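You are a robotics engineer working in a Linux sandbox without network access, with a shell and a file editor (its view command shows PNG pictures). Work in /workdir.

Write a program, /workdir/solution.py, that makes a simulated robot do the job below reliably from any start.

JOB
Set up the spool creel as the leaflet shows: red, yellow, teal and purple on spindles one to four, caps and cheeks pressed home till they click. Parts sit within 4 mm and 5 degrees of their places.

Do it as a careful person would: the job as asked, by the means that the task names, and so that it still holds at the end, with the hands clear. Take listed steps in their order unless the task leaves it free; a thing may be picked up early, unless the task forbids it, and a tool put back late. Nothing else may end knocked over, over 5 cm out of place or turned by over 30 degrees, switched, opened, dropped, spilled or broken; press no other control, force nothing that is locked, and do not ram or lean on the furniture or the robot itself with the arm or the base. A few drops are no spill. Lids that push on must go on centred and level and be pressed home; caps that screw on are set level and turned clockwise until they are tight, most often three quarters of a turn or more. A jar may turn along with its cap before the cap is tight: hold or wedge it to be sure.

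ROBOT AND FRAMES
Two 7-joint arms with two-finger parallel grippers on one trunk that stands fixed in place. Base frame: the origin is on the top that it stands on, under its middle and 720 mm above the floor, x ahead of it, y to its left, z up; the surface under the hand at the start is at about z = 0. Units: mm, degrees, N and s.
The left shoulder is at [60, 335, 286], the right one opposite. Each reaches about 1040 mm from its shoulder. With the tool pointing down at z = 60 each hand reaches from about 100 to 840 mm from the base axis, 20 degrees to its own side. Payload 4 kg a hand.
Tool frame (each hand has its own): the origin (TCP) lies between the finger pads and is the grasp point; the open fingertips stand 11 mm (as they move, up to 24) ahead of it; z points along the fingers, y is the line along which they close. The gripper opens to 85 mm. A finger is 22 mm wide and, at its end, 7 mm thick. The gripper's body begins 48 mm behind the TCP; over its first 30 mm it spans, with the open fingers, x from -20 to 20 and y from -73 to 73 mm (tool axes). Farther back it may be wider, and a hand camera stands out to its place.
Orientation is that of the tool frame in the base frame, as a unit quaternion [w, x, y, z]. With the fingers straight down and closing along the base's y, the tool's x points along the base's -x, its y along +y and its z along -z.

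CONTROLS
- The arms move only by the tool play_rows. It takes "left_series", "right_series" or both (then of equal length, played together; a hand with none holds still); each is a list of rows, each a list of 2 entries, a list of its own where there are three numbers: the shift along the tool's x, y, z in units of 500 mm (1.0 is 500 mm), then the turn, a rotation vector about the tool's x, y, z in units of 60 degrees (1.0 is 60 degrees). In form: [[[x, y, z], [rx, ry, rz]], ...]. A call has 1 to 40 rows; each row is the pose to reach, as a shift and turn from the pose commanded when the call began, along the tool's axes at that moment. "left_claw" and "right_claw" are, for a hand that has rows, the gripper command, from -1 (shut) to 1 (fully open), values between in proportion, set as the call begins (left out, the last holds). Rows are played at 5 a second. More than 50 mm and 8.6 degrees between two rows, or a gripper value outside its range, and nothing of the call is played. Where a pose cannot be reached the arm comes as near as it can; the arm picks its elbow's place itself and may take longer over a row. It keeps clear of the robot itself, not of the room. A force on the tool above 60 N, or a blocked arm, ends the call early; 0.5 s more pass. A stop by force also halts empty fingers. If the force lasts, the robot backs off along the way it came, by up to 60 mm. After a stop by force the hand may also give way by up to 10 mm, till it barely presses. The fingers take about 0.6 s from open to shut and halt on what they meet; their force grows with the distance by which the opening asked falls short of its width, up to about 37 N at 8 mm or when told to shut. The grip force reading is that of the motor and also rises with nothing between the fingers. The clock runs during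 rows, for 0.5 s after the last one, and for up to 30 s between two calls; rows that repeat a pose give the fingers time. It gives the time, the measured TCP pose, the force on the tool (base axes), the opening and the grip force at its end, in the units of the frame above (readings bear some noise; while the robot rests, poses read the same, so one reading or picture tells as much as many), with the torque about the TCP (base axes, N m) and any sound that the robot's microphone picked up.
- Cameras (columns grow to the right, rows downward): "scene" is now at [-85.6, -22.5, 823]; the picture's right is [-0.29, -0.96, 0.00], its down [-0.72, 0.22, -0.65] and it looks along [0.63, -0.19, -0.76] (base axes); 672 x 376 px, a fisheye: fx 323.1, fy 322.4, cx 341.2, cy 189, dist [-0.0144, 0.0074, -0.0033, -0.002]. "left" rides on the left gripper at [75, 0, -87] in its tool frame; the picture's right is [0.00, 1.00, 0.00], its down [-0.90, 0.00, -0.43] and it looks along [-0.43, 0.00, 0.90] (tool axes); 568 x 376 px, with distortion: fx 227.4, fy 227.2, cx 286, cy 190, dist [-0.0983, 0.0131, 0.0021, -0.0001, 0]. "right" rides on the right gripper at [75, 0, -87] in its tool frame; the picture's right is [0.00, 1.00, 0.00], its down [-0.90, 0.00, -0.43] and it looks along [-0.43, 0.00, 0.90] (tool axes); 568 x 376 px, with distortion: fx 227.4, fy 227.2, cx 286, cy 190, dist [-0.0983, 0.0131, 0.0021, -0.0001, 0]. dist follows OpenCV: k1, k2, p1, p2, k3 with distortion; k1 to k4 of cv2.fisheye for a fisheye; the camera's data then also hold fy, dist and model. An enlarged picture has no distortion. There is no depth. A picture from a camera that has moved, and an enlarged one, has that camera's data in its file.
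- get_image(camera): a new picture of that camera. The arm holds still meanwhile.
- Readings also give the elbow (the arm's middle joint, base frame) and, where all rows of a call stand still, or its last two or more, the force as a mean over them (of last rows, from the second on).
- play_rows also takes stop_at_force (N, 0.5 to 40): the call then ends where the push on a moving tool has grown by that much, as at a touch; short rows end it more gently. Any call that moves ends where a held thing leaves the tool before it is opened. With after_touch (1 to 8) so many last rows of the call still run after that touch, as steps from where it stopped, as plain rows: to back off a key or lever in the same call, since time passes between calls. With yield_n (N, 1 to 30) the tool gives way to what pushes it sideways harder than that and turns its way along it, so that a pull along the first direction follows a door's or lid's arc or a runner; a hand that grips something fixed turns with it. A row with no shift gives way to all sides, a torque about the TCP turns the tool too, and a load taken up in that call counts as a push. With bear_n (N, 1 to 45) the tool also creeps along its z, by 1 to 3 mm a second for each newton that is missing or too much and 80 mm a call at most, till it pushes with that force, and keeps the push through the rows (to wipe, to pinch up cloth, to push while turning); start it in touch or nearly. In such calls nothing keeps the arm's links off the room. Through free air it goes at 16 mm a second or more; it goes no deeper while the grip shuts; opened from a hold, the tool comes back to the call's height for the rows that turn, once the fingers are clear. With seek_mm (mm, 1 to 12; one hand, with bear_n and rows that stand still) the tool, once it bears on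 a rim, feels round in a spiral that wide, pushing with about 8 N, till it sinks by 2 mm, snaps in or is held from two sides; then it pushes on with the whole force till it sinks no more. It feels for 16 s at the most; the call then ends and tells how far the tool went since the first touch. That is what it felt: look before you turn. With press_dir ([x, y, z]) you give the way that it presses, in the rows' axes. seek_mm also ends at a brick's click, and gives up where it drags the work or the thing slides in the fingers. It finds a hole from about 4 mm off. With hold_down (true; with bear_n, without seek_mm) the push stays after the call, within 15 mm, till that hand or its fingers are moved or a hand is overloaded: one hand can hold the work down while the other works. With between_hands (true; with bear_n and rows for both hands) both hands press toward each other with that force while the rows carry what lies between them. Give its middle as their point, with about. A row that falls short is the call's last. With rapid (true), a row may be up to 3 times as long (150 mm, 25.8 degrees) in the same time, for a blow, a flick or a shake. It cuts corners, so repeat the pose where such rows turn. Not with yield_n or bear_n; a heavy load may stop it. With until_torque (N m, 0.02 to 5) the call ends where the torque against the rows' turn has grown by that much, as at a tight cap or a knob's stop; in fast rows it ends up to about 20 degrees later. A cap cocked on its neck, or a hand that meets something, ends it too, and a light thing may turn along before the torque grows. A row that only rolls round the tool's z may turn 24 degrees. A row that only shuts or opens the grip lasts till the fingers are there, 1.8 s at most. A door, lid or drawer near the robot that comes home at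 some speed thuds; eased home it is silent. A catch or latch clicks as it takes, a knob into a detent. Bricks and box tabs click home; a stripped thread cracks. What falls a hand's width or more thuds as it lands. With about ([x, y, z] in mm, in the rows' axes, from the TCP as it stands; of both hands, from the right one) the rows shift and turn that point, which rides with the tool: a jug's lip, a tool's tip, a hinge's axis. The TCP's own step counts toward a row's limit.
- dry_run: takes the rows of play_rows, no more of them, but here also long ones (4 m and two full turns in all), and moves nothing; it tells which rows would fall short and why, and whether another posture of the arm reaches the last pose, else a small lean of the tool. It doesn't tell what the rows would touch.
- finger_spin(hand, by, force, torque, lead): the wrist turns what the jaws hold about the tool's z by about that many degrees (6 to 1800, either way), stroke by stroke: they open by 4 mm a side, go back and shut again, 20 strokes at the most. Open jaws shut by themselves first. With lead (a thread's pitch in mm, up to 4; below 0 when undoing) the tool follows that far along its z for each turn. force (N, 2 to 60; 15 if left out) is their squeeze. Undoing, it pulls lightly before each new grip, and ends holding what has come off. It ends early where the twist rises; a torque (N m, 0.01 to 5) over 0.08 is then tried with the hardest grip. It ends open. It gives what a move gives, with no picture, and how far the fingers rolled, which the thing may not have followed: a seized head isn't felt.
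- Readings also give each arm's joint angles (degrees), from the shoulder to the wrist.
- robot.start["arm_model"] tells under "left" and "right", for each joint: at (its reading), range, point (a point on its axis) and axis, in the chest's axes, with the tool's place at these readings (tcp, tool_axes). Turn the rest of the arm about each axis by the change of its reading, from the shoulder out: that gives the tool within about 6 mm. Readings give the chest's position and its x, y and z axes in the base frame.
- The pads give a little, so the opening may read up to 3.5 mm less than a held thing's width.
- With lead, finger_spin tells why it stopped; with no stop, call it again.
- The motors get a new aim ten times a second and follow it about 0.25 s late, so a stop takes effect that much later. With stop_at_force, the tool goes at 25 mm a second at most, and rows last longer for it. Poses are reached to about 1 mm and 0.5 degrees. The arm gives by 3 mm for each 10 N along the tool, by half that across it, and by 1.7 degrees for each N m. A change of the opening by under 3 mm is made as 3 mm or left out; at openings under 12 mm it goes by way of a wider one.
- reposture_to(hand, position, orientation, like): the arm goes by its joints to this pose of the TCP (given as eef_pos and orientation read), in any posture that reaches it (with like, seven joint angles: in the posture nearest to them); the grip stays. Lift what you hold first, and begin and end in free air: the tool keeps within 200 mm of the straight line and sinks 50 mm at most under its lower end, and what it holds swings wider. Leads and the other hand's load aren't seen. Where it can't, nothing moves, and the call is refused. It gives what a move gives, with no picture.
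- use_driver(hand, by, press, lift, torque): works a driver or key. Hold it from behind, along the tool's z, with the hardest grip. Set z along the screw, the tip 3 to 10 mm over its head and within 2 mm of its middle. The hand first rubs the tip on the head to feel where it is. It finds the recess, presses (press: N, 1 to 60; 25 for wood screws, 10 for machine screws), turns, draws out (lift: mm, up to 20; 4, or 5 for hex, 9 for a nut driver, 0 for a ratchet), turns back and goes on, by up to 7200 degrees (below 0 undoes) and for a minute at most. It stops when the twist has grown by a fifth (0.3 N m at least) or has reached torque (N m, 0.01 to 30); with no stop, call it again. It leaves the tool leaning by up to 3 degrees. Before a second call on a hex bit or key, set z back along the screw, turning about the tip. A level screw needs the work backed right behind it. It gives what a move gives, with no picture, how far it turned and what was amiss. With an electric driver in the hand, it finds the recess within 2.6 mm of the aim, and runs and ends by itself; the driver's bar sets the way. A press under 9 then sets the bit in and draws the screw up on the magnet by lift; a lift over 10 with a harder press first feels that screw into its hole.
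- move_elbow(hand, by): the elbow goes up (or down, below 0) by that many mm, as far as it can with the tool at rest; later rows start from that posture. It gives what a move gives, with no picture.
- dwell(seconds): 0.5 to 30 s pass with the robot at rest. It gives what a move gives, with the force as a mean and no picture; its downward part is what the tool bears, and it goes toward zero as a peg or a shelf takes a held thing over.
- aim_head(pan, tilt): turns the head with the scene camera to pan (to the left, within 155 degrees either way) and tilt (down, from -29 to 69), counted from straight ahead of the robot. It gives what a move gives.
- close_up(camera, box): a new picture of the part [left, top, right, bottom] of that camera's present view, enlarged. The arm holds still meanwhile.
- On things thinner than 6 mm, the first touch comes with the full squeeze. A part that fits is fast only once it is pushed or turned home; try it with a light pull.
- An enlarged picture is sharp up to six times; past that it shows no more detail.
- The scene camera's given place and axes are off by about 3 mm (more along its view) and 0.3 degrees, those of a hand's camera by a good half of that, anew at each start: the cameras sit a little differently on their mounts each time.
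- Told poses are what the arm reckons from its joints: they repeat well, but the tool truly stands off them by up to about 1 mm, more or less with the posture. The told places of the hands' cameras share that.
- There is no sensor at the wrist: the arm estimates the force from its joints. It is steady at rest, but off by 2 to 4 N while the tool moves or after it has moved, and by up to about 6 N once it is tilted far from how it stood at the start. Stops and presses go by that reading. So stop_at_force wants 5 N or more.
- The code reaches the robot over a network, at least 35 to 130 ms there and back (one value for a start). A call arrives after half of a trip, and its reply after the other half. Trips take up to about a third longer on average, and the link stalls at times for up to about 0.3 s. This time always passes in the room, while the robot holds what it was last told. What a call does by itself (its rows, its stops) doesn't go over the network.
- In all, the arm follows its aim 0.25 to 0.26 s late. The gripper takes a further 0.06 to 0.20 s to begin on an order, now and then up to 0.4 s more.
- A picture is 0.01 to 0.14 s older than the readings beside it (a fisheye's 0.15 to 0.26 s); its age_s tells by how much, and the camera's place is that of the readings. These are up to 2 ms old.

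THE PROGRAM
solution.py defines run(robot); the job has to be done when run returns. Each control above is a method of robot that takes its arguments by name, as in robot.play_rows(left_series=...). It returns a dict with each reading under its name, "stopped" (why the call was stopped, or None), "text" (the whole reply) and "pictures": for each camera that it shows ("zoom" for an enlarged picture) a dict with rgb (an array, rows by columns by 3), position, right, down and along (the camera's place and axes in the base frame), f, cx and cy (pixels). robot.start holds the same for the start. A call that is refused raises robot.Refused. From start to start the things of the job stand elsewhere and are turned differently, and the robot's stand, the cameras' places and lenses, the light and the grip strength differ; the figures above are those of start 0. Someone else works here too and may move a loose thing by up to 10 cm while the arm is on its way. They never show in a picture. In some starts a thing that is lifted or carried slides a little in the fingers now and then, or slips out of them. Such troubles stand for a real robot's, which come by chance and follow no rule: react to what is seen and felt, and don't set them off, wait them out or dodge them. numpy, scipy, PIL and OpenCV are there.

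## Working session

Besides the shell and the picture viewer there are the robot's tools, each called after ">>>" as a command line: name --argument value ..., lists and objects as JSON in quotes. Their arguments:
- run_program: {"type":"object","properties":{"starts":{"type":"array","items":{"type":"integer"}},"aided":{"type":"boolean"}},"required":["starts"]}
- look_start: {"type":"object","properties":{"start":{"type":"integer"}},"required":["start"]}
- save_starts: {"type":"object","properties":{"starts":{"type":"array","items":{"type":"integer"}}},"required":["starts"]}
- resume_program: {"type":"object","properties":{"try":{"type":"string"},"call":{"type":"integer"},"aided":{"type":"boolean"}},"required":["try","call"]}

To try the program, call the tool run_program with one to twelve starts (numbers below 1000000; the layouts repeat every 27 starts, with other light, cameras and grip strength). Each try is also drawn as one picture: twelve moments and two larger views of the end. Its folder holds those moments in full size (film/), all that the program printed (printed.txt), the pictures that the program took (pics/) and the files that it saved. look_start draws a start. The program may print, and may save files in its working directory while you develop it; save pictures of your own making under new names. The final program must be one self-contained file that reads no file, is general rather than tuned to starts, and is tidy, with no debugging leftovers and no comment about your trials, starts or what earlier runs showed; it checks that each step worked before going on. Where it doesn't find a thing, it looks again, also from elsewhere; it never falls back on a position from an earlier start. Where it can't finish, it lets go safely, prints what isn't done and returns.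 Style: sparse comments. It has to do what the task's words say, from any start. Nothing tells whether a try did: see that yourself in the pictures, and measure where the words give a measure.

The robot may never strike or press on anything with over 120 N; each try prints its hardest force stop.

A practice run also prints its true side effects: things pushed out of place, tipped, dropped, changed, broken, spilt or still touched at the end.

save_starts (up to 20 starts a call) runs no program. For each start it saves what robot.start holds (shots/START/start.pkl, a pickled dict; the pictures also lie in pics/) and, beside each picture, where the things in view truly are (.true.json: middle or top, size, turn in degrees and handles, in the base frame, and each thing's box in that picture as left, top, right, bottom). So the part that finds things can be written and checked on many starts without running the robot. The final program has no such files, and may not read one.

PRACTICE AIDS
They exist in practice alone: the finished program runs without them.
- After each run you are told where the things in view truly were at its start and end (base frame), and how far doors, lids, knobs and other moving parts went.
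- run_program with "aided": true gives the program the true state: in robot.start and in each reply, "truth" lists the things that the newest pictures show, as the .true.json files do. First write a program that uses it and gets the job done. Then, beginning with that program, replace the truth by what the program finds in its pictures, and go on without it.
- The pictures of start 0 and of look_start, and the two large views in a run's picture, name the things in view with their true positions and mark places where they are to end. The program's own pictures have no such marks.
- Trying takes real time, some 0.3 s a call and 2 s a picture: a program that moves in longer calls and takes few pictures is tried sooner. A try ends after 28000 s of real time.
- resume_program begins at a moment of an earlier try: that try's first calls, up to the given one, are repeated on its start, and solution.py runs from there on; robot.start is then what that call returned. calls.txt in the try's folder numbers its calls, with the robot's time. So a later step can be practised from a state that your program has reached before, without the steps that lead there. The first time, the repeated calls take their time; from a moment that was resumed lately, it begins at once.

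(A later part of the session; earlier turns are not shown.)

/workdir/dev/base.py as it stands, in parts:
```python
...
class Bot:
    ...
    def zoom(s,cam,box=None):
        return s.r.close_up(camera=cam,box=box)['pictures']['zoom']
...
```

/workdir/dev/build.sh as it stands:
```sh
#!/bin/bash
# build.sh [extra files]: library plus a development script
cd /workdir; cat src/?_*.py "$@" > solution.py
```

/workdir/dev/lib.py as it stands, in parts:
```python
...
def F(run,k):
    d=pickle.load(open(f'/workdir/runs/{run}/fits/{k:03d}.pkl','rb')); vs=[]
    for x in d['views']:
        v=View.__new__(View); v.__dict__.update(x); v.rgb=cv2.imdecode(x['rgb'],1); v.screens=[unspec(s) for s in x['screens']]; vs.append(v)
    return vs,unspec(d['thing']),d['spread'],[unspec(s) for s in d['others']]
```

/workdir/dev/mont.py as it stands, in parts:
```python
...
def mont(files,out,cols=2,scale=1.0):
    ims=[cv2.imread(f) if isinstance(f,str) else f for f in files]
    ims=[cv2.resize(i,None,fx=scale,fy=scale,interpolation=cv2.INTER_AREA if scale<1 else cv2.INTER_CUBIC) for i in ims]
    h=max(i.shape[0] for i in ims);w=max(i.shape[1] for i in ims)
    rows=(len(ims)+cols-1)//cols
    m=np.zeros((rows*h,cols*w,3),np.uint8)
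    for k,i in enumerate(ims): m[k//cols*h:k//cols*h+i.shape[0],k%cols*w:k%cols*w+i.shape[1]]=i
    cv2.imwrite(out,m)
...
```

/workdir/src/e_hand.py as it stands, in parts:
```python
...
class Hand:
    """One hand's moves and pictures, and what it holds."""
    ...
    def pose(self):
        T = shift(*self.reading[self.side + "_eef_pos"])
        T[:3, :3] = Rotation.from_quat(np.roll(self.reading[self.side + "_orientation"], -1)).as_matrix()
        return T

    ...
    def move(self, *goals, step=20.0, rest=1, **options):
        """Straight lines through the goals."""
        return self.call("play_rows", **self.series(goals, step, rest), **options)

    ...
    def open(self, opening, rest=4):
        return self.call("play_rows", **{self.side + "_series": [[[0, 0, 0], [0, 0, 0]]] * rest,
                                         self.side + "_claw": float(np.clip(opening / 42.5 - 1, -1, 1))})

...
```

View /workdir/runs/011_start3/film.png

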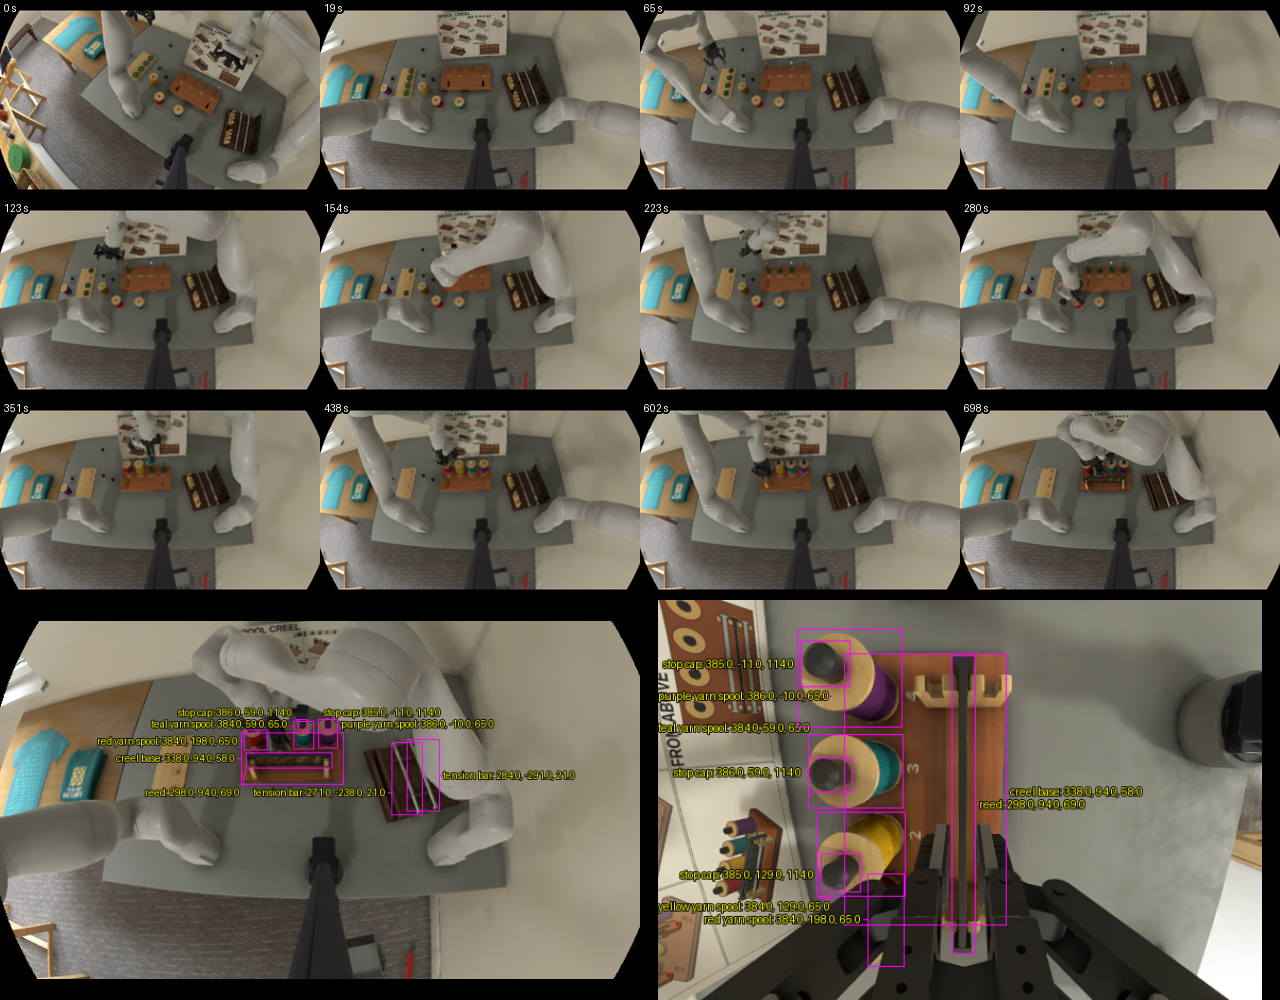

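```bash
cd /workdir; cat dev/mont.py; python3 -c "
import cv2,glob
for f in sorted(glob.glob('runs/003_start0/pics/*zoom.png')): print(f, cv2.imread(f).shape)
"; python3 - <<'E'
import cv2,glob,numpy as np
ims=[cv2.resize(cv2.imread(f),(400,265)) for f in sorted(glob.glob('/workdir/runs/003_start0/pics/*zoom.png'))]
ims+= [ims[0]*0]*(12-len(ims))
cv2.imwrite('/tmp/m.png',np.vstack([np.hstack(ims[i:i+4]) for i in (0,4,8)]))
E
```

```text
import sys,cv2,numpy as np
def mont(files,out,cols=2,scale=1.0):
    ims=[cv2.imread(f) if isinstance(f,str) else f for f in files]
    ims=[cv2.resize(i,None,fx=scale,fy=scale,interpolation=cv2.INTER_AREA if scale<1 else cv2.INTER_CUBIC) for i in ims]
    h=max(i.shape[0] for i in ims);w=max(i.shape[1] for i in ims)
    rows=(len(ims)+cols-1)//cols
    m=np.zeros((rows*h,cols*w,3),np.uint8)
    for k,i in enumerate(ims): m[k//cols*h:k//cols*h+i.shape[0],k%cols*w:k%cols*w+i.shape[1]]=i
    cv2.imwrite(out,m)
if __name__=='__main__': mont(sys.argv[4:],sys.argv[1],int(sys.argv[2]),float(sys.argv[3]))
runs/003_start0/pics/001_zoom.png (672, 672, 3)
runs/003_start0/pics/002_zoom.png (377, 568, 3)
runs/003_start0/pics/003_zoom.png (377, 568, 3)
runs/003_start0/pics/004_zoom.png (377, 568, 3)
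runs/003_start0/pics/005_zoom.png (377, 568, 3)
runs/003_start0/pics/006_zoom.png (377, 568, 3)
runs/003_start0/pics/007_zoom.png (672, 672, 3)
runs/003_start0/pics/008_zoom.png (672, 672, 3)
runs/003_start0/pics/009_zoom.png (377, 568, 3)
runs/003_start0/pics/010_zoom.png (377, 568, 3)
```

View /tmp/m.png

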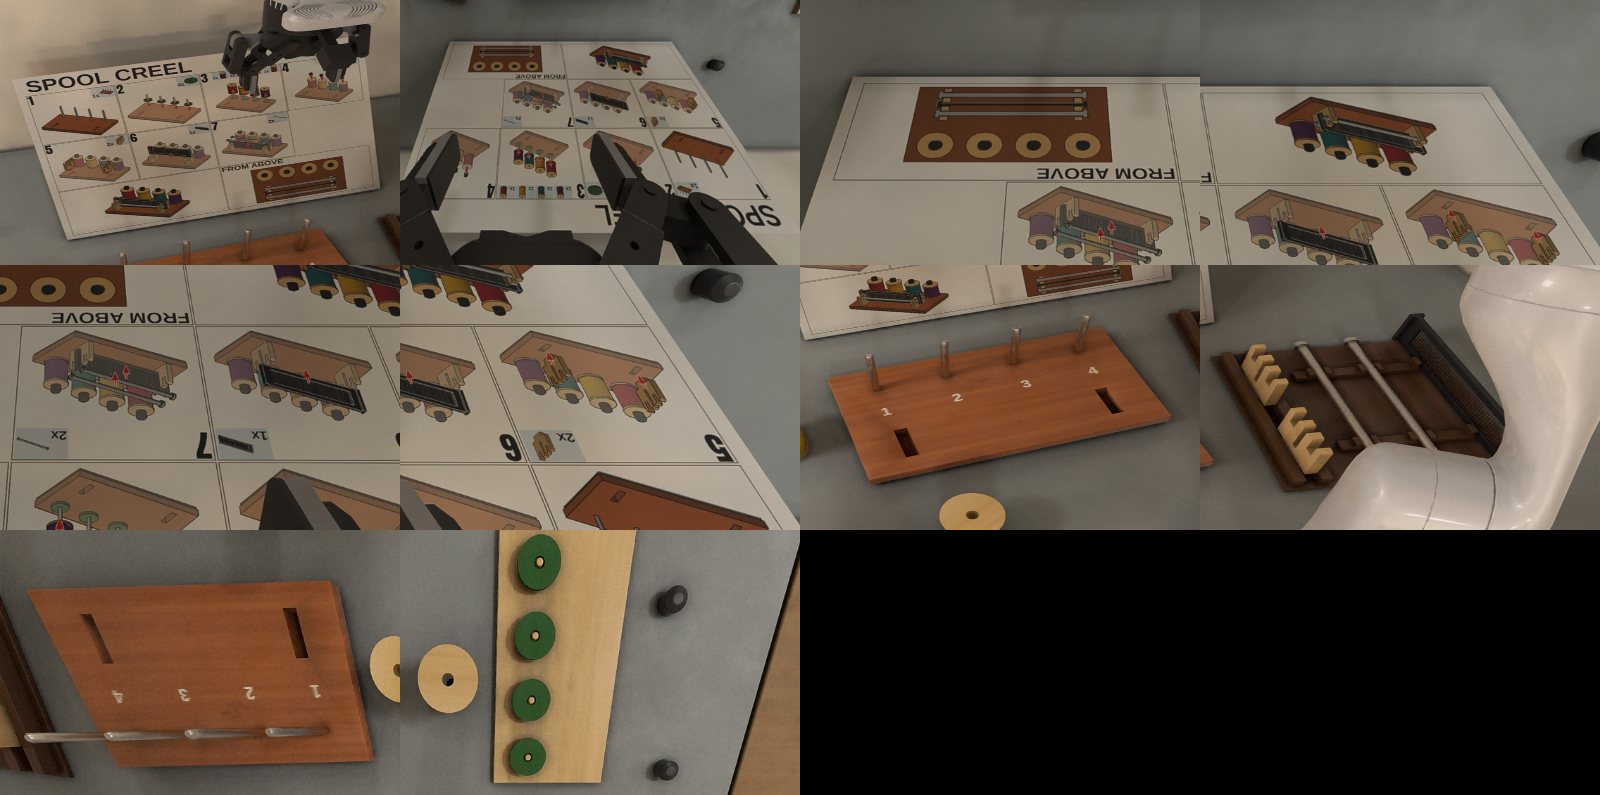

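```bash
cd /workdir; for s in 3 11; do echo == $s; awk '/STEP cap/{p=1} /STEP reed/{p=0} p' runs/011_start$s/log.txt | grep -E "STEP|insert|let_go|verify|check_load" | sed -E "s/q \[[^]]*\]//; s/'press_dir': \[[^]]*\]//; s/'stopped': \"[^\"]*\"/STOP/; s/'stopped in[^,]*,//; s/stopped in row.*//; s/ +/ /g" | cut -c1-210; done
```

```text
== 3
 405.5 #218 STEP cap 
 430.5 #234 fit 75 check_load cap share 0.93 moved [-0.3 0.27 -0.27 -0.54 0.64 -0. ] at [382.12 244.19 137.49] 60.3 err [-0.89 -0.66 -1.61]
 432.8 #237 play l insert 5 {} [383.3 197.3 151.1] F [ 0. -0.4 0.6] gap 20.8 22.3 
 435.7 #239 play l insert 3 {'stop_at_force': 8} [383. 197.4 130.1] F [-1.8 -1.2 2.6] gap 20.8 22.4 {STOP, as far along as the tool got"} 
 437.7 #240 play l insert 7 {'bear_n': 20, } [383.5 197.5 127.8] F [-5.9 -0.2 17.7] gap 20.8 21.8 
 439.6 #241 play l insert 7 {'bear_n': 35, } [383.5 197.6 123.8] F [-9.7 1.4 35.1] gap 20.5 22.1 
 441.6 #242 play l insert 7 {'bear_n': 45, } [383.4 197.5 123.7] F [-11.8 2.6 44.7] gap 20.5 21.4 
 443.9 #243 play l let_go 3 {'left_claw': -0.32} [383.2 197.4 123.9] F [-1.9 -2.1 -0.2] gap 29.0 0.1 
 445.1 #245 fit 79 verify cap share 0.95 moved [0.01 0.32 4.15 0. 0.7 0. ] at [383.24 198.13 102.98] -89.7 err [-0.76 -0.99 -1.13]
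 445.1 #245 STEP cap 
 465.6 #258 fit 82 check_load cap share 0.89 moved [-0.11 1.12 0.23 -0.13 0.03 -0. ] at [350.06 94.23 138.2 ] -164.8 err [-1.97 -0.82 -0.9 ]
 468.1 #261 play l insert 5 {} [386. 130.6 151. ] F [-0.7 -0.1 -0.8] gap 20.8 24.2 
 473.3 #265 play l insert 3 {'stop_at_force': 8} [386.6 129.9 131.5] F [-1.4 0. 2. ] gap 20.8 24.0 {STOP, as far along as the tool got"} 
 475.3 #266 play l insert 7 {'bear_n': 20, } [386.7 129.7 130.7] F [-4.2 0.3 19. ] gap 20.8 24.5 
 477.2 #267 play l insert 7 {'bear_n': 35, } [387.3 129.8 125.3] F [-4.8 3.5 34.5] gap 20.8 24.3 
 479.2 #268 play l insert 7 {'bear_n': 45, } [387.3 129.7 125.1] F [-7.5 4.9 46.2] gap 20.8 24.1 
 481.5 #269 play l let_go 3 {'left_claw': -0.32} [387.1 129.9 125.5] F [-1.7 0.4 2.4] gap 28.7 0.0 
 482.7 #271 fit 86 verify cap share 0.93 moved [ 0.08 0.52 4.12 -0.88 0. -0. ] at [383.01 128.15 103.22] -89.7 err [-1.84 -0.85 -0.89]
 482.7 #271 STEP cap 
 502.4 #286 fit 89 check_load cap share 0.93 moved [-0.66 0.26 0.36 -0.19 -0.13 0. ] at [342.79 33.92 138.44] -179.9 err [-2.2 -1.07 -1.66]
 504.9 #289 play l insert 5 {} [387.6 60.5 152.5] F [-1.4 -2.9 1. ] gap 20.8 24.5 
 510.1 #293 play l insert 3 {'stop_at_force': 8} [387.6 59. 132.2] F [-1.7 -0.4 1. ] gap 20.8 24.0 {STOP, as far along as the tool got"} 
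 512.0 #294 play l insert 7 {'bear_n': 20, } [387. 58.9 130.7] F [-5.2 3.4 19.4] gap 20.8 23.8 {'heard': 'snap'} heard: snap
 514.0 #295 play l insert 7 {'bear_n': 35, } [388. 58.7 125.2] F [-6.5 5.2 34.3] gap 20.8 24.5 
 516.0 #296 play l insert 7 {'bear_n': 45, } [388.1 58.7 125.1] F [-8.5 6.9 44.6] gap 20.8 24.8 
 518.4 #297 play l let_go 3 {'left_claw': -0.32} [388.4 59. 126.2] F [-0.8 0.6 0.2] gap 28.7 0.1 {'heard': 'pop'} heard: pop
 519.5 #299 fit 93 verify cap share 0.93 moved [-0.11 0.54 4.61 -0.18 -0.04 0. ] at [383.46 58.52 103.4 ] -89.7 err [-2.51 -0.47 -0.7 ]
 519.5 #299 STEP cap 
 548.2 #314 fit 96 check_load cap share 0.95 moved [ 0.65 -0.56 0.61 0.27 -0.13 -0. ] at [427.94 -12.94 138.7 ] -29.6 err [-1.1 -0.93 -1.4 ]
 550.5 #317 play r insert 5 {} [381.5 -9.2 150.3] F [-0.4 1.6 0.3] gap 20.8 25.3 
 554.5 #320 play r insert 3 {'stop_at_force': 8} [381.4 -9.8 131.3] F [0.3 1.2 2.2] gap 20.8 25.2 {STOP, as far along as the tool got"} 
 556.5 #321 play r insert 7 {'bear_n': 20, } [381.9 -9.3 131.1] F [-3.6 -2.2 19.6] gap 20.8 26.1 
 558.4 #322 play r insert 7 {'bear_n': 35, } [382. -9.7 124.8] F [-7.6 -4.4 36.5] gap 20.8 25.8 
 560.4 #323 play r insert 7 {'bear_n': 45, } [382.1 -9.7 124.7] F [-9.1 -6.2 44.5] gap 20.8 25.4 
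 562.3 #324 play r let_go 3 {'right_claw': -0.32} [382. -9.8 124.8] F [-2.2 1.5 1.1] gap 28.7 0.0 
 563.5 #326 fit 100 verify cap share 0.91 moved [-0.6 0.55 4.53 -0.84 0.18 -0. ] at [385.18 -12.58 102.53] -89.5 err [-0.68 -1.61 -1.57]
 563.5 #326 STEP cheek 
 596.8 #342 fit 105 check_load cheek share 0.96 moved [ 4.4 -0.41 -1.12 -0.43 -1.2 -1.1 ] at [251.22 168.19 150.3 ] 179.3 err 
 600.1 #345 play l insert 10 {} [302.1 192.7 101.3] F [-1.4 -1.1 -1.2] gap 11.9 25.7 
 604.1 #348 play l insert 3 {'stop_at_force': 8} [301.2 193.7 81.4] F [-1.6 -0.7 1.2] gap 11.9 24.7 {STOP, as far along as the tool got"} 
 606.1 #349 play l insert 7 {'bear_n': 20, } [301.2 193.9 80.1] F [-3.8 0.1 18.8] gap 11.9 25.5 {'heard': 'snap'} heard: snap
 608.1 #350 play l insert 7 {'bear_n': 35, } [302.3 193.5 68. ] F [-2.3 1.3 24.9] gap 11.9 25.7 
 610.1 #351 play l insert 7 {'bear_n': 45, } [303.5 193.8 52.1] F [-4.1 2.4 42.2] gap 11.9 24.4 
 612.4 #352 play l let_go 3 {'left_claw': -0.53} [303.9 193.5 53. ] F [ 0. -1.2 1.9] gap 20.5 0.1 {'heard': 'pop'} heard: pop
 614.4 #354 fit 109 verify cheek share 0.93 moved [ 2.95 0.32 1.98 0.55 -0.83 0.89] at [298.63 193.41 25.72] 1.1 err 
 614.4 #354 STEP cheek 
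 631.1 #365 fit 112 check_load cheek share 0.95 moved [ 4.65 0.35 -1.2 0.03 -1.55 -0.71] at [251.47 -29.88 150.71] 179.6 err 
 634.4 #368 play l insert 10 {} [301.8 -6.1 101.3] F [-3.6 -1.5 0.6] gap 11.9 24.3 
 637.2 #370 play l insert 3 {'stop_at_force': 8} [301.1 -6.3 81.3] F [-1.2 -2. 3.5] gap 11.9 24.4 {STOP, as far along as the tool got"} 
 639.2 #371 play l insert 7 {'bear_n': 20, } [301.2 -6.2 80.2] F [-3. 0.7 18.5] gap 11.9 24.8 {'heard': 'snap'} heard: snap
 641.2 #372 play l insert 7 {'bear_n': 35, } [302.3 -6. 68. ] F [-3.6 3.6 25.6] gap 11.9 24.9 
 643.2 #373 play l insert 7 {'bear_n': 45, } [303.1 -6.1 50.5] F [-5.2 8.3 45. ] gap 11.9 23.9 
 645.4 #374 play l let_go 3 {'left_claw': -0.53} [303.1 -6.1 50.5] F [-1.6 -0.9 0.8] gap 20.5 0.0 
 647.4 #376 fit 116 verify cheek share 0.95 moved [ 1.59 -0.57 -0.69 -0.39 -0.54 0.87] at [298.2 -7.25 23.43] 1.1 err 
== 11
 364.3 #210 STEP cap 
 391.0 #225 fit 76 check_load cap share 0.86 moved [ 0.27 0.35 0.77 -0.29 1.14 0. ] at [165.22 95.78 138.54] 10.4 err [-0.55 -0.15 -0.56]
 393.4 #228 play r insert 5 {} [130. 65. 150.8] F [0.5 0.7 0.4] gap 20.4 24.6 
 397.4 #231 play r insert 3 {'stop_at_force': 8} [130.6 65.5 129.7] F [ 0.5 1.5 -3.6] gap 20.4 24.4 {STOP, 'heard': 'snap', as far along as the tool got"} heard: snap | 
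 399.3 #232 play r insert 7 {'bear_n': 20, } [130.8 65.4 126. ] F [-0.1 -4.7 19.5] gap 20.4 24.1 
 401.3 #233 play r insert 7 {'bear_n': 35, } [130.9 65.4 124.5] F [-0.6 -8. 33.7] gap 20.4 23.9 
 403.2 #234 play r insert 7 {'bear_n': 45, } [130.9 65.4 124.4] F [ -0.7 -10.9 44.6] gap 20.4 23.4 
 405.0 #235 play r let_go 3 {'right_claw': -0.32} [130.6 65.8 124.4] F [ 0.5 0.3 -0.8] gap 29.2 0.0 
 406.1 #237 fit 80 verify cap share 0.88 moved [ 0.47 -0.38 2.89 0.61 -0.97 0. ] at [131.4 65.52 102.36] -4.2 err [-0.78 0.43 -0.74]
 406.1 #237 STEP cap 
 423.8 #251 fit 83 check_load cap share 0.89 moved [-0.11 0.59 0.18 -0.34 1.45 0. ] at [241.08 80.83 138.21] -4.2 err [-0.69 0.91 -0.89]
 426.2 #254 play r insert 5 {} [200.3 59. 149. ] F [0.4 0.5 0.9] gap 20.8 24.9 
 431.3 #258 play r insert 3 {'stop_at_force': 8} [200.9 59.8 129.4] F [0.5 0.1 0.2] gap 20.8 24.5 {STOP, as far along as the tool got"} 
 433.3 #259 play r insert 7 {'bear_n': 20, } [201.3 59.7 127.3] F [-1.2 -4.8 19.2] gap 20.4 25.0 {'heard': 'snap'} heard: snap
 435.2 #260 play r insert 7 {'bear_n': 35, } [201.5 59.6 124.8] F [-1.5 -9.1 34.2] gap 20.4 24.9 
 437.2 #261 play r insert 7 {'bear_n': 45, } [201.5 59.7 124.7] F [ -2.3 -12. 45. ] gap 20.4 25.0 
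 438.9 #262 play r let_go 3 {'right_claw': -0.32} [201.5 59.6 124.8] F [ 0.7 -0.5 -1. ] gap 29.2 0.0 
 440.1 #264 fit 87 verify cap share 0.88 moved [ 0.71 -0.02 3.84 0.25 -1.21 0. ] at [201.06 60.01 102.87] -4.2 err [-1.15 -0.02 -0.23]
 440.1 #264 STEP cap 
 463.4 #279 fit 90 check_load cap share 0.91 moved [-0.81 0.92 -0.05 -0.23 0.88 0. ] at [283.26 96.87 138.34] 40.8 err [-0.67 1.02 -0.76]
 465.7 #282 play l insert 5 {} [272.3 54.3 150.8] F [-0.3 -0.8 -0.9] gap 20.8 27.2 
 468.5 #284 play l insert 3 {'stop_at_force': 8} [272. 54.8 129.2] F [ 0.3 1. -2.4] gap 20.8 27.1 {STOP, 'heard': 'snap', as far along as the tool got"} heard: snap | 
 470.4 #285 play l insert 7 {'bear_n': 20, } [271.6 54.5 125.1] F [-2.6 4.6 18.3] gap 20.4 26.4 
 472.4 #286 play l insert 7 {'bear_n': 35, } [271.6 54.5 124. ] F [-4.4 6.9 33.2] gap 20.4 25.6 
 474.4 #287 play l insert 7 {'bear_n': 45, } [271.6 54.4 123.9] F [-5.9 9.1 45. ] gap 20.4 25.7 
 476.6 #288 play l let_go 3 {'left_claw': -0.32} [271.5 54.2 125.1] F [-0.4 -0.8 -0.7] gap 29.2 0.0 {'heard': 'pop'} heard: pop
 477.8 #290 fit 94 verify cap share 0.89 moved [ 0.72 0.05 3.99 1.13 -0.29 0. ] at [271.34 55.15 103.35] -4.4 err [-0.72 0.96 -0.75]
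 477.8 #290 STEP cap 
 505.0 #307 fit 97 check_load cap share 0.83 moved [-0.34 -0.77 0.64 0.32 1.41 -0. ] at [367.55 15.51 138.09] -79.2 err [-1.44 0.27 -1.02]
 507.5 #310 play r insert 5 {} [340.8 50.3 151.5] F [ 0.7 0.6 -1.7] gap 20.8 24.3 
 511.4 #313 play r insert 3 {'stop_at_force': 8} [340.8 49.6 130.8] F [0.1 0.5 0.2] gap 20.8 25.3 {STOP, as far along as the tool got"} 
 513.3 #314 play r insert 7 {'bear_n': 20, } [340.5 50. 126.9] F [-3.8 -4.3 17. ] gap 20.4 25.2 {'heard': 'snap'} heard: snap
 515.3 #315 play r insert 7 {'bear_n': 35, } [340.2 50.6 124.5] F [-7.3 -8.3 33.8] gap 20.4 25.2 
 517.2 #316 play r insert 7 {'bear_n': 45, } [340.2 50.7 124.4] F [ -9.4 -11.3 45.3] gap 20.4 24.7 
 519.0 #317 play r let_go 3 {'right_claw': -0.32} [340.1 50.4 124.5] F [ 0.2 0.4 -1.1] gap 29.2 0.1 
 520.1 #319 fit 101 verify cap share 0.87 moved [ 0.5 -0.46 2.76 -1.68 -0.39 0. ] at [340.02 49.47 102.72] -4.1 err [-1.03 0.76 -0.38]
 520.1 #319 STEP cheek 
 549.1 #335 fit 106 check_load cheek share 0.86 moved [ 1.25 0.6 0.33 -0.4 -0.2 0.11] at [108.24 20.34 151.41] 86.1 err 
 552.6 #338 play l insert 10 {} [129.1 -23.6 99.8] F [-1.1 -0.7 0.1] gap 12.0 27.6 
 557.7 #342 play l insert 3 {'stop_at_force': 8} [130. -24.8 79.5] F [-1.1 -2. 1.5] gap 12.0 28.0 {STOP, as far along as the tool got"} 
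 559.6 #343 play l insert 7 {'bear_n': 20, } [130.4 -26.3 78.9] F [-1. 0. 19.9] gap 12.0 27.5 
 561.5 #344 play l insert 7 {'bear_n': 35, } [129.9 -26.9 57.9] F [-1.9 1. 18.7] gap 12.0 27.9 {'heard': 'snap'} heard: snap
 563.5 #345 play l insert 7 {'bear_n': 45, } [129.9 -26.9 50.9] F [-2.5 6.5 44.6] gap 12.0 26.8 
 565.7 #346 play l let_go 3 {'left_claw': -0.53} [129.9 -26.9 50.9] F [-0.8 0.1 1.4] gap 20.0 0.1 
 567.6 #348 fit 110 verify cheek share 0.90 moved [-2.81 0.07 0.13 0.15 1.2 0.12] at [129.23 -23.73 24.98] 85.7 err 
 567.6 #348 STEP cheek 
 595.6 #363 fit 113 check_load cheek share 0.94 moved [ 1.62 -0.86 0.34 0.47 -1.29 0.68] at [345.77 -78.35 151.4 ] -93.6 err 
 598.8 #366 play r insert 10 {} [328.6 -34.1 99.6] F [ 0.1 0.4 -1.2] gap 12.0 28.1 
 601.6 #368 play r insert 3 {'stop_at_force': 8} [329.5 -33.2 79.9] F [ 0.9 1.4 -3.4] gap 12.0 28.3 {STOP, 'heard': 'snap', as far along as the tool got"} heard: snap | 
 603.6 #369 play r insert 7 {'bear_n': 20, } [329.6 -33.2 78.3] F [-3.2 -3.2 18.8] gap 12.0 28.3 
 605.5 #370 play r insert 7 {'bear_n': 35, } [329.7 -31.4 53.1] F [-2.9 1.6 14.6] gap 12.0 27.8 
 607.5 #371 play r insert 7 {'bear_n': 45, } [329.7 -31.4 51.2] F [-5.9 -4.3 43.9] gap 12.0 27.6 
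 609.2 #372 play r let_go 3 {'right_claw': -0.53} [329.5 -31.7 51.2] F [ 0.2 1.1 -2. ] gap 20.0 0.1 
 611.2 #374 fit 117 verify cheek share 0.91 moved [ 3.29 -0.62 0.35 0.12 -1.39 -0.29] at [328.15 -33.45 25.34] 85.6 err 
```

```bash
cd /workdir; for s in 3 11 0; do echo == $s; grep -E "heard" runs/011_start$s/log.txt | sed -E "s/q \[[^]]*\]//; s/'press_dir': \[[^]]*\]//; s/'stopped': \"[^\"]*\"/STOP/; s/'stopped in[^,]*,//; s/stopped in row.*//; s/ +/ /g" | cut -c1-130; done; sed -n '/#218 STEP cap/,/#245 STEP/p' runs/011_start3/log.txt | sed -E "s/'stopped': \"[^\"]*\"/STOP/; s/'stopped in[^,]*,//; s/stopped in row.*//; s/ +/ /g" | cut -c1-220; cat runs/011_start3/printed.txt; sed -n '236,246p' runs/011_start3/calls.txt | cut -c1-200
```

```text
== 3
 512.0 #294 play l insert 7 {'bear_n': 20, } [387. 58.9 130.7] F [-5.2 3.4 19.4] gap 20.8 23.8 {'heard': 'snap'} heard: snap
 518.4 #297 play l let_go 3 {'left_claw': -0.32} [388.4 59. 126.2] F [-0.8 0.6 0.2] gap 28.7 0.1 {'heard': 'pop'} heard: pop
 606.1 #349 play l insert 7 {'bear_n': 20, } [301.2 193.9 80.1] F [-3.8 0.1 18.8] gap 11.9 25.5 {'heard': 'snap'} heard: snap
 612.4 #352 play l let_go 3 {'left_claw': -0.53} [303.9 193.5 53. ] F [ 0. -1.2 1.9] gap 20.5 0.1 {'heard': 'pop'} heard: pop
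 639.2 #371 play l insert 7 {'bear_n': 20, } [301.2 -6.2 80.2] F [-3. 0.7 18.5] gap 11.9 24.8 {'heard': 'snap'} heard: snap
== 11
 397.4 #231 play r insert 3 {'stop_at_force': 8} [130.6 65.5 129.7] F [ 0.5 1.5 -3.6] gap 20.4 24.4 {STOP, 'heard': 'snap', as far
 433.3 #259 play r insert 7 {'bear_n': 20, } [201.3 59.7 127.3] F [-1.2 -4.8 19.2] gap 20.4 25.0 {'heard': 'snap'} heard: snap
 468.5 #284 play l insert 3 {'stop_at_force': 8} [272. 54.8 129.2] F [ 0.3 1. -2.4] gap 20.8 27.1 {STOP, 'heard': 'snap', as far a
 476.6 #288 play l let_go 3 {'left_claw': -0.32} [271.5 54.2 125.1] F [-0.4 -0.8 -0.7] gap 29.2 0.0 {'heard': 'pop'} heard: pop
 513.3 #314 play r insert 7 {'bear_n': 20, } [340.5 50. 126.9] F [-3.8 -4.3 17. ] gap 20.4 25.2 {'heard': 'snap'} heard: snap
 561.5 #344 play l insert 7 {'bear_n': 35, } [129.9 -26.9 57.9] F [-1.9 1. 18.7] gap 12.0 27.9 {'heard': 'snap'} heard: snap
 601.6 #368 play r insert 3 {'stop_at_force': 8} [329.5 -33.2 79.9] F [ 0.9 1.4 -3.4] gap 12.0 28.3 {STOP, 'heard': 'snap', as far
== 0
 405.5 #218 STEP cap 
 405.5 #218 FETCH cap 
 405.5 #218 pick 0.3s ('left', [-10.0, 37.0, 0.0, 80.0, -0.0, 62.0, 70.0], 'spin', 120, 'tilt', 0)
 408.4 #219 repo l travel 0 {} [383.3 -10.4 359. ] q [ 48 31 -3 57 7 104 24] F [-2.4 1.2 0. ] gap 58.7 0.0 
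 411.9 #220 repo l travel 0 {} [587.5 418.7 365.2] q [-10 32 0 53 0 96 70] F [-1.2 -2.2 0.5] gap 58.7 0.0 
 414.4 #221 repo l travel 0 {} [587.3 419.2 164.7] q [-10 38 -1 80 0 62 70] F [-1.9 0.8 0.7] gap 58.7 0.0 
 415.5 #222 play l fetch 1 {'left_claw': -0.18} [587.3 419.2 164.7] q [-10 38 -1 80 0 62 70] F [-1.9 1.1 0.8] gap 34.6 0.1 
 415.5 #223 take_stock 0.1s cap0.74@584,417,0 cap0.57@361,608,0 cap0.27@257,79,0 cap0.61@368,368,0 cap0.52@337,299,0 cap0.28@259,211,0 cap0.47@265,114,0
 415.5 #224 fit 73 fetch cap share 0.89 moved [-0.13 0.08 -0.83 -0. 0. 0. ] at [584.85 417.68 -1.02] 0.0 err [-1.15 -2.32 -1.12]
 418.2 #225 play l fetch 9 {} [584.3 418.4 54.7] q [-10 46 -1 87 1 47 68] F [0.6 0.6 0. ] gap 34.6 0.0 
 418.2 #226 fit 74 fetch cap share 0.96 moved [-0.08 0.54 -0.43 0. -0. 0. ] at [584.77 418.22 -1.45] 0.0 err [-1.23 -1.78 -1.55]
 420.5 #227 play l fetch 4 {'stop_at_force': 9} [584.9 417.7 25.3] q [-11 49 -1 88 1 43 69] F [-2.5 -0.3 -0.7] gap 34.6 0.1 
 421.9 #228 play l fetch 2 {'left_claw': -0.74} [584.9 417.7 25.5] q [-11 49 -1 88 1 43 69] F [-2.6 -0.4 0. ] gap 20.8 22.9 
 423.7 #229 play l fetch 3 {'stop_at_force': 20} [585.5 418.1 50.6] q [-10 47 -1 87 2 47 68] F [-2.1 -2.3 0.6] gap 20.8 23.1 
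 425.6 #230 play l fetch 7 {} [583.8 418.4 163.5] q [-11 37 -2 81 2 62 69] F [-3.1 -0.1 0.9] gap 20.8 22.9 
 425.6 #230 AIM left 
 426.8 #231 repo l travel 0 {} [584.3 418.4 204.3] q [-11 35 -2 77 1 68 69] F [-1. -0.5 -0.4] gap 20.8 23.0 
 429.4 #232 repo l travel 0 {} [381.8 242.6 205.3] q [ 12 11 -3 115 0 54 104] F [-1.6 -0.2 1.2] gap 20.8 22.7 
 430.5 #233 repo l travel 0 {} [382.3 243.9 164.7] q [ 12 15 -3 119 1 46 104] F [0.5 0. 1. ] gap 20.8 23.0 
 430.5 #234 fit 75 check_load cap share 0.93 moved [-0.3 0.27 -0.27 -0.54 0.64 -0. ] at [382.12 244.19 137.49] 60.3 err [-0.89 -0.66 -1.61]
 430.5 #235 fit 76 find_again base share 0.88 moved [ 1.75 0.65 0.03 -0.09 0.04 -0.21] at [336.5 92.88 -0.17] -89.7 err [-1.41 -1.16 -0.37]
 430.5 #235 fit 77 find_again base share 0.88 moved [-0. -0.01 -0. -0.01 -0.01 0. ] at [336.49 92.88 -0.17] -89.7 err [-1.41 -1.15 -0.37]
 430.5 #236 fit 78 aim base share 0.90 moved [ 0.37 0.09 -0.01 -0. 0. -0. ] at [336.58 92.51 -0.18] -89.7 err [-1.42 -1.49 -0.38]
 430.5 #236 INSERT left 
 432.8 #237 play l insert 5 {} [383.3 197.3 151.1] q [ 19 18 -4 117 3 45 94] F [ 0. -0.4 0.6] gap 20.8 22.3 
 434.0 #238 play l settle 3 {} [383.3 197.3 147.9] q [ 19 19 -4 118 3 44 94] F [-1.1 -1.3 0.8] gap 20.8 22.4 
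 435.7 #239 play l insert 3 {'stop_at_force': 8} [383. 197.4 130.1] q [ 19 21 -4 119 3 41 94] F [-1.8 -1.2 2.6] gap 20.8 22.4 {STOP, as far along as the tool got"} 
 437.7 #240 play l insert 7 {'bear_n': 20, 'press_dir': [0.01, -0.01, 1.0]} [383.5 197.5 127.8] q [ 19 21 -4 119 3 40 94] F [-5.9 -0.2 17.7] gap 20.8 21.8 
 439.6 #241 play l insert 7 {'bear_n': 35, 'press_dir': [0.01, -0.01, 1.0]} [383.5 197.6 123.8] q [ 19 22 -5 120 3 39 94] F [-9.7 1.4 35.1] gap 20.5 22.1 
 441.6 #242 play l insert 7 {'bear_n': 45, 'press_dir': [0.01, -0.01, 1.0]} [383.4 197.5 123.7] q [ 19 22 -5 120 3 39 94] F [-11.8 2.6 44.7] gap 20.5 21.4 
 443.9 #243 play l let_go 3 {'left_claw': -0.32} [383.2 197.4 123.9] q [ 19 21 -5 120 4 39 94] F [-1.9 -2.1 -0.2] gap 29.0 0.1 
 445.1 #244 play l rise 3 {} [383.2 197.4 143.4] q [ 19 19 -5 118 3 43 94] F [-1.1 1.3 0.1] gap 29.0 0.1 
 445.1 #244 VERIFY left cap 
 445.1 #245 fit 79 verify cap share 0.95 moved [0.01 0.32 4.15 0. 0.7 0. ] at [383.24 198.13 102.98] -89.7 err [-0.76 -0.99 -1.13]
 445.1 #245 STEP cap 
not done bar
sim 694 s, 403 calls, cpu 36
236 431.1 s close_up
237 432.8 s play_rows
238 434.0 s play_rows
239 435.7 s play_rows
240 437.7 s play_rows
241 439.6 s play_rows
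242 441.6 s play_rows
243 443.9 s play_rows
244 445.1 s play_rows
245 445.1 s close_up
246 450.0 s reposture_to
```

```bash
cd /workdir; cat > dev/e1.py <<'E'

np.set_printoptions(precision=2, suppress=True, linewidth=220)
def run(robot):
    L=open('log.txt','w')
    reading=dict(robot.start)
    hand=Hand.__new__(Hand); hand.robot,hand.side,hand.reading=robot,'left',reading
    T0=hand.pose
    def rec(tag,r):
        p=robot.close_up(camera='left',box=[184,120,384,252])
        tr=p['truth']; tr=tr.get('things',tr) if isinstance(tr,dict) else tr
        c=min([t for t in tr if 'cap' in t['name']],key=lambda t:np.linalg.norm(np.array(t['centre'])-hand.pose[:3,3]))
        print(tag,hand.pose[:3,3],'F',hand.force,'gap',hand.gap,'cap',c['centre'],c['tilt'],r.get('heard'),p.get('heard'),(r['stopped'] or '')[:30],file=L,flush=True)
    for z in [140,137,135,134,133,132,131,130,129,128,127,126,125,124,123,126,128,130,131,132,133,134,135,136,137,138,139,140,142,144]:
        G=T0.copy(); G[2,3]=z
        rec(z,hand.move(G,rest=3))
E
dev/build.sh dev/e1.py; ls runs
```

```text
002_start1
003_start0
004_start0
005_start0
006_start0
007_start0
008_start0
009_start0
009_start1
009_start11
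009_start12
009_start13
009_start14
009_start16
009_start17
009_start18
009_start19
009_start3
009_start7
010_start0
011_start0
011_start11
011_start3
```

>>> resume_program --try "011_start3" --call 238 --aided true

```text
start 3: the program ran to its end; ended at 478 s after 60 calls; force stops 0; side effects: cr stop3 is still touched; picture: runs/012_start3/film.png
truly, at the start (base frame, mm): creel base middle [338.0, 94.0, 58.0], turned -90.0 degrees; felt brake washer middle [244.0, 462.0, 19.0], turned -90.0 degrees; red yarn spool middle [179.0, 242.0, 35.0], turned 104.0 degrees; felt brake washer middle [298.0, 462.0, 19.0], turned -90.0 degrees; yellow yarn spool middle [264.0, 338.0, 35.0], turned 65.0 degrees; felt brake washer middle [352.0, 462.0, 19.0], turned -90.0 degrees; teal yarn spool middle [171.0, 117.0, 35.0], turned -57.0 degrees; felt brake washer middle [406.0, 462.0, 19.0], turned -90.0 degrees; purple yarn spool middle [262.0, 611.0, 35.0], turned -137.0 degrees; tension bar middle [271.0, -238.0, 21.0], turned -76.0 degrees; tension bar middle [284.0, -291.0, 21.0], turned -76.0 degrees; reed middle [297.0, -345.0, 47.0], turned 14.0 degrees; stop cap middle [338.0, 300.0, 10.0], turned -146.0 degrees; stop cap middle [369.0, 369.0, 10.0], turned -12.0 degrees; stop cap middle [362.0, 609.0, 10.0], turned -31.0 degrees; stop cap middle [586.0, 420.0, 10.0], turned 137.0 degrees
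truly, at the end (base frame, mm): creel base middle [338.0, 94.0, 58.0], turned -90.0 degrees; felt brake washer middle [385.0, 59.0, 28.0], turned 90.0 degrees; red yarn spool middle [384.0, 199.0, 65.0], turned 55.0 degrees; felt brake washer middle [384.0, 129.0, 28.0], turned 163.0 degrees; yellow yarn spool middle [384.0, 129.0, 65.0], turned 95.0 degrees; felt brake washer middle [384.0, 199.0, 28.0], turned -57.0 degrees; teal yarn spool middle [384.0, 59.0, 65.0], turned -102.0 degrees; felt brake washer middle [386.0, -11.0, 28.0], turned -167.0 degrees; purple yarn spool middle [385.0, -10.0, 65.0], turned 119.0 degrees; tension bar middle [271.0, -238.0, 21.0], turned -76.0 degrees; tension bar middle [284.0, -291.0, 21.0], turned -76.0 degrees; reed middle [297.0, -345.0, 47.0], turned 14.0 degrees; stop cap middle [338.0, 300.0, 10.0], turned -146.0 degrees; stop cap middle [369.0, 369.0, 10.0], turned -12.0 degrees; stop cap middle [362.0, 609.0, 10.0], turned -31.0 degrees; stop cap middle [385.0, 199.0, 135.0], turned 83.0 degrees
```

```bash
cd /workdir; cat runs/012_start3/log.txt
```

```text
140 [382.6 197.5 139.3] F [-0.4 -0.4  0. ] gap 20.8 cap [384.0, 199.0, 124.0] 1 None None 
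137 [383.6 197.2 137.2] F [-1.9  0.1  1.6] gap 20.8 cap [385.0, 198.0, 122.0] 1 None None 
135 [383.4 197.4 135.2] F [-0.8 -2.6  1.4] gap 20.8 cap [385.0, 198.0, 120.0] 1 None None 
134 [383.1 197.3 134. ] F [-0.9 -0.3  1.7] gap 20.8 cap [384.0, 198.0, 119.0] 1 None None 
133 [383.1 197.3 133.3] F [-0.6 -0.2  1.7] gap 20.8 cap [384.0, 198.0, 118.0] 1 None None 
132 [383.3 197.5 131.7] F [-2.  -0.2  2.5] gap 20.8 cap [385.0, 199.0, 116.0] 1 None None 
131 [383.4 197.4 131. ] F [-1.8 -0.2  1.9] gap 20.8 cap [385.0, 199.0, 115.0] 1 None None 
130 [383.3 197.3 130.1] F [-1.   0.9  2.4] gap 20.8 cap [385.0, 199.0, 115.0] 1 None None 
129 [383.3 197.2 130.1] F [-2.4  0.9  4.1] gap 20.8 cap [385.0, 199.0, 114.0] 1 None None 
128 [383.3 197.3 129.9] F [-3.2  1.3  8.6] gap 20.8 cap [385.0, 199.0, 114.0] 1 None None 
127 [383.3 197.3 129.8] F [-5.2  1.8 15.7] gap 20.8 cap [385.0, 199.0, 114.0] 1 None None 
126 [383.1 197.1 127.8] F [-4.2  2.4 19. ] gap 20.8 cap [385.0, 199.0, 114.0] 0 None None 
125 [383.4 197.3 126.8] F [-6.4  1.6 23.8] gap 20.5 cap [385.0, 199.0, 114.0] 0 None None 
124 [383.4 197.4 124.1] F [-6.9  3.1 24.6] gap 20.5 cap [385.0, 199.0, 114.0] 0 None None 
123 [383.4 197.4 124. ] F [-5.8  4.6 28.1] gap 20.5 cap [385.0, 199.0, 114.0] 0 None None 
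126 [383.2 197.5 123.6] F [-7.2  4.9 23.9] gap 20.5 cap [385.0, 199.0, 114.0] 0 snap None 
128 [383.3 197.4 123.6] F [-4.5  4.1 11.6] gap 20.5 cap [385.0, 199.0, 114.0] 0 None None 
130 [383.4 197.1 125.7] F [-1.1  1.2  2.3] gap 20.5 cap [385.0, 199.0, 115.0] 1 pop None 
131 [383.3 197.2 131.1] F [-3.1  3.2  0.1] gap 20.5 cap [385.0, 199.0, 121.0] 0 None None 
132 [383.  197.1 132. ] F [-2.   2.5  0.3] gap 20.5 cap [385.0, 199.0, 122.0] 0 None None 
133 [383.7 197.2 132.5] F [-4.4  1.  -0.1] gap 20.5 cap [385.0, 199.0, 123.0] 0 None None 
134 [384.  196.9 134.9] F [-2.5 -0.3 -1.2] gap 20.5 cap [385.0, 198.0, 125.0] 0 None None 
135 [383.  196.8 134.8] F [-2.3 -0.5 -1.1] gap 20.5 cap [384.0, 198.0, 125.0] 0 None None 
136 [382.7 197.9 135.9] F [-2.2 -1.  -1. ] gap 20.5 cap [384.0, 199.0, 126.0] 0 None None 
137 [383.9 196.7 137. ] F [-3.  -0.8 -1. ] gap 20.5 cap [385.0, 198.0, 127.0] 1 None None 
138 [383.7 197.4 137.9] F [-1.3 -0.5 -0.8] gap 20.5 cap [385.0, 199.0, 128.0] 0 None None 
139 [383.3 197.5 139.1] F [-1.9 -1.  -1. ] gap 20.5 cap [385.0, 199.0, 129.0] 0 None None 
140 [382.8 197.7 139.9] F [-2.3 -0.9 -0.7] gap 20.5 cap [385.0, 199.0, 130.0] 0 None None 
142 [383.2 196.5 141.9] F [-1.8 -1.  -0.8] gap 20.5 cap [385.0, 198.0, 132.0] 0 None None 
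144 [383.5 197.8 144.6] F [-0.8 -1.1 -1.1] gap 20.5 cap [385.0, 199.0, 135.0] 0 None None 
```

```bash
cd /workdir; grep -E "fit 10[1-9]|fit 11[0-8]" runs/011_start3/log.txt | cut -c1-150; cd dev; python3 - <<'E'
from lib import *
ims=[]
for r,k in (('011_start3',101),('011_start3',104),('011_start3',109),('011_start3',116),('011_start11',110),('011_start11',105)):
    vs,t,sp,o=F(r,k); ims.append((255*(vs[-1].rgb[...,::-1]/255.)**.7).astype('u1'))
mont(ims,'/tmp/m.png',3,0.9)
E
```

```text
 566.8 #328   fit 101 find_again rack share 0.89 moved [ 3.62 -5.21 -0.48 -0.09 -0.09  1.91] at [ 276.62 -264.35   -0.48] 13.9 err 
 566.8 #328   fit 102 find_again rack share 0.92 moved [ 0.    0.02  0.29 -0.11 -0.18  0.03] at [ 276.62 -264.32   -0.19] 13.9 err 
 583.2 #334   fit 103 fetch cheek share 0.90 moved [ 2.73  1.5   1.92 -0.19 -1.11 -0.19] at [ 192.83 -185.62   20.61] 13.7 err 
 585.5 #336   fit 104 fetch cheek share 0.92 moved [ 1.56  0.59  0.72  0.64 -0.45  0.1 ] at [ 194.19 -184.67   21.37] 13.8 err 
 596.8 #342   fit 105 check_load cheek share 0.96 moved [ 4.4  -0.41 -1.12 -0.43 -1.2  -1.1 ] at [251.22 168.19 150.3 ] 179.3 err 
 596.8 #343   fit 106 find_again base share 0.90 moved [-1.86 -0.61  0.68 -0.   -0.01 -0.21] at [336.12  93.27  -0.32] -89.7 err [-1.88 -0.72 -0.52]
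 596.8 #343   fit 107 find_again base share 0.90 moved [ 0.02  0.02  0.07  0.    0.03 -0.01] at [336.14  93.26  -0.26] -89.7 err [-1.86 -0.77 -0.46]
 596.8 #344   fit 108 aim base share 0.91 moved [0.11 0.21 0.01 0.   0.   0.  ] at [336.35  93.15  -0.25] -89.7 err [-1.65 -0.85 -0.45]
 614.4 #354   fit 109 verify cheek share 0.93 moved [ 2.95  0.32  1.98  0.55 -0.83  0.89] at [298.63 193.41  25.72] 1.1 err 
 618.9 #357   fit 110 fetch cheek share 0.83 moved [ 3.31  0.7   2.07 -0.18 -1.26 -0.23] at [ 300.34 -159.76   21.28] 13.7 err 
 621.3 #359   fit 111 fetch cheek share 0.87 moved [ 0.94  0.91  0.28  0.76 -0.25 -0.14] at [ 301.04 -158.65   21.58] 13.6 err 
 631.1 #365   fit 112 check_load cheek share 0.95 moved [ 4.65  0.35 -1.2   0.03 -1.55 -0.71] at [251.47 -29.88 150.71] 179.6 err 
 631.1 #366   fit 113 find_again base share 1.00 moved [-0.25 -0.01  0.27  0.1  -0.01 -0.02] at [336.13  93.51   0.02] -89.8 err [-1.97 -0.48 -0.18]
 631.1 #366   fit 114 find_again base share 1.00 moved [ 0.01  0.03  0.1   0.17 -0.06  0.02] at [336.15  93.5    0.12] -89.7 err [-2.12 -0.43 -0.08]
 631.1 #367   fit 115 aim base share 0.99 moved [-0.    0.29 -0.09  0.    0.    0.  ] at [336.44  93.5    0.02] -89.7 err [-1.56 -0.5  -0.18]
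 647.4 #376   fit 116 verify cheek share 0.95 moved [ 1.59 -0.57 -0.69 -0.39 -0.54  0.87] at [298.2   -7.25  23.43] 1.1 err 
 670.7 #382   fit 117 fetch reed share 0.99 moved [-0.5   1.42  0.43  0.18  0.4  -0.1 ] at [ 296.18 -345.53   16.52] 13.8 err [-0.76 -0.5   0.22]
 673.0 #384   fit 118 fetch reed share 0.94 moved [ 0.1  -0.57 -1.06  0.08  0.13 -0.17] at [ 296.41 -346.05   15.46] 13.7 err [-0.45 -1.05 -0.84]
```

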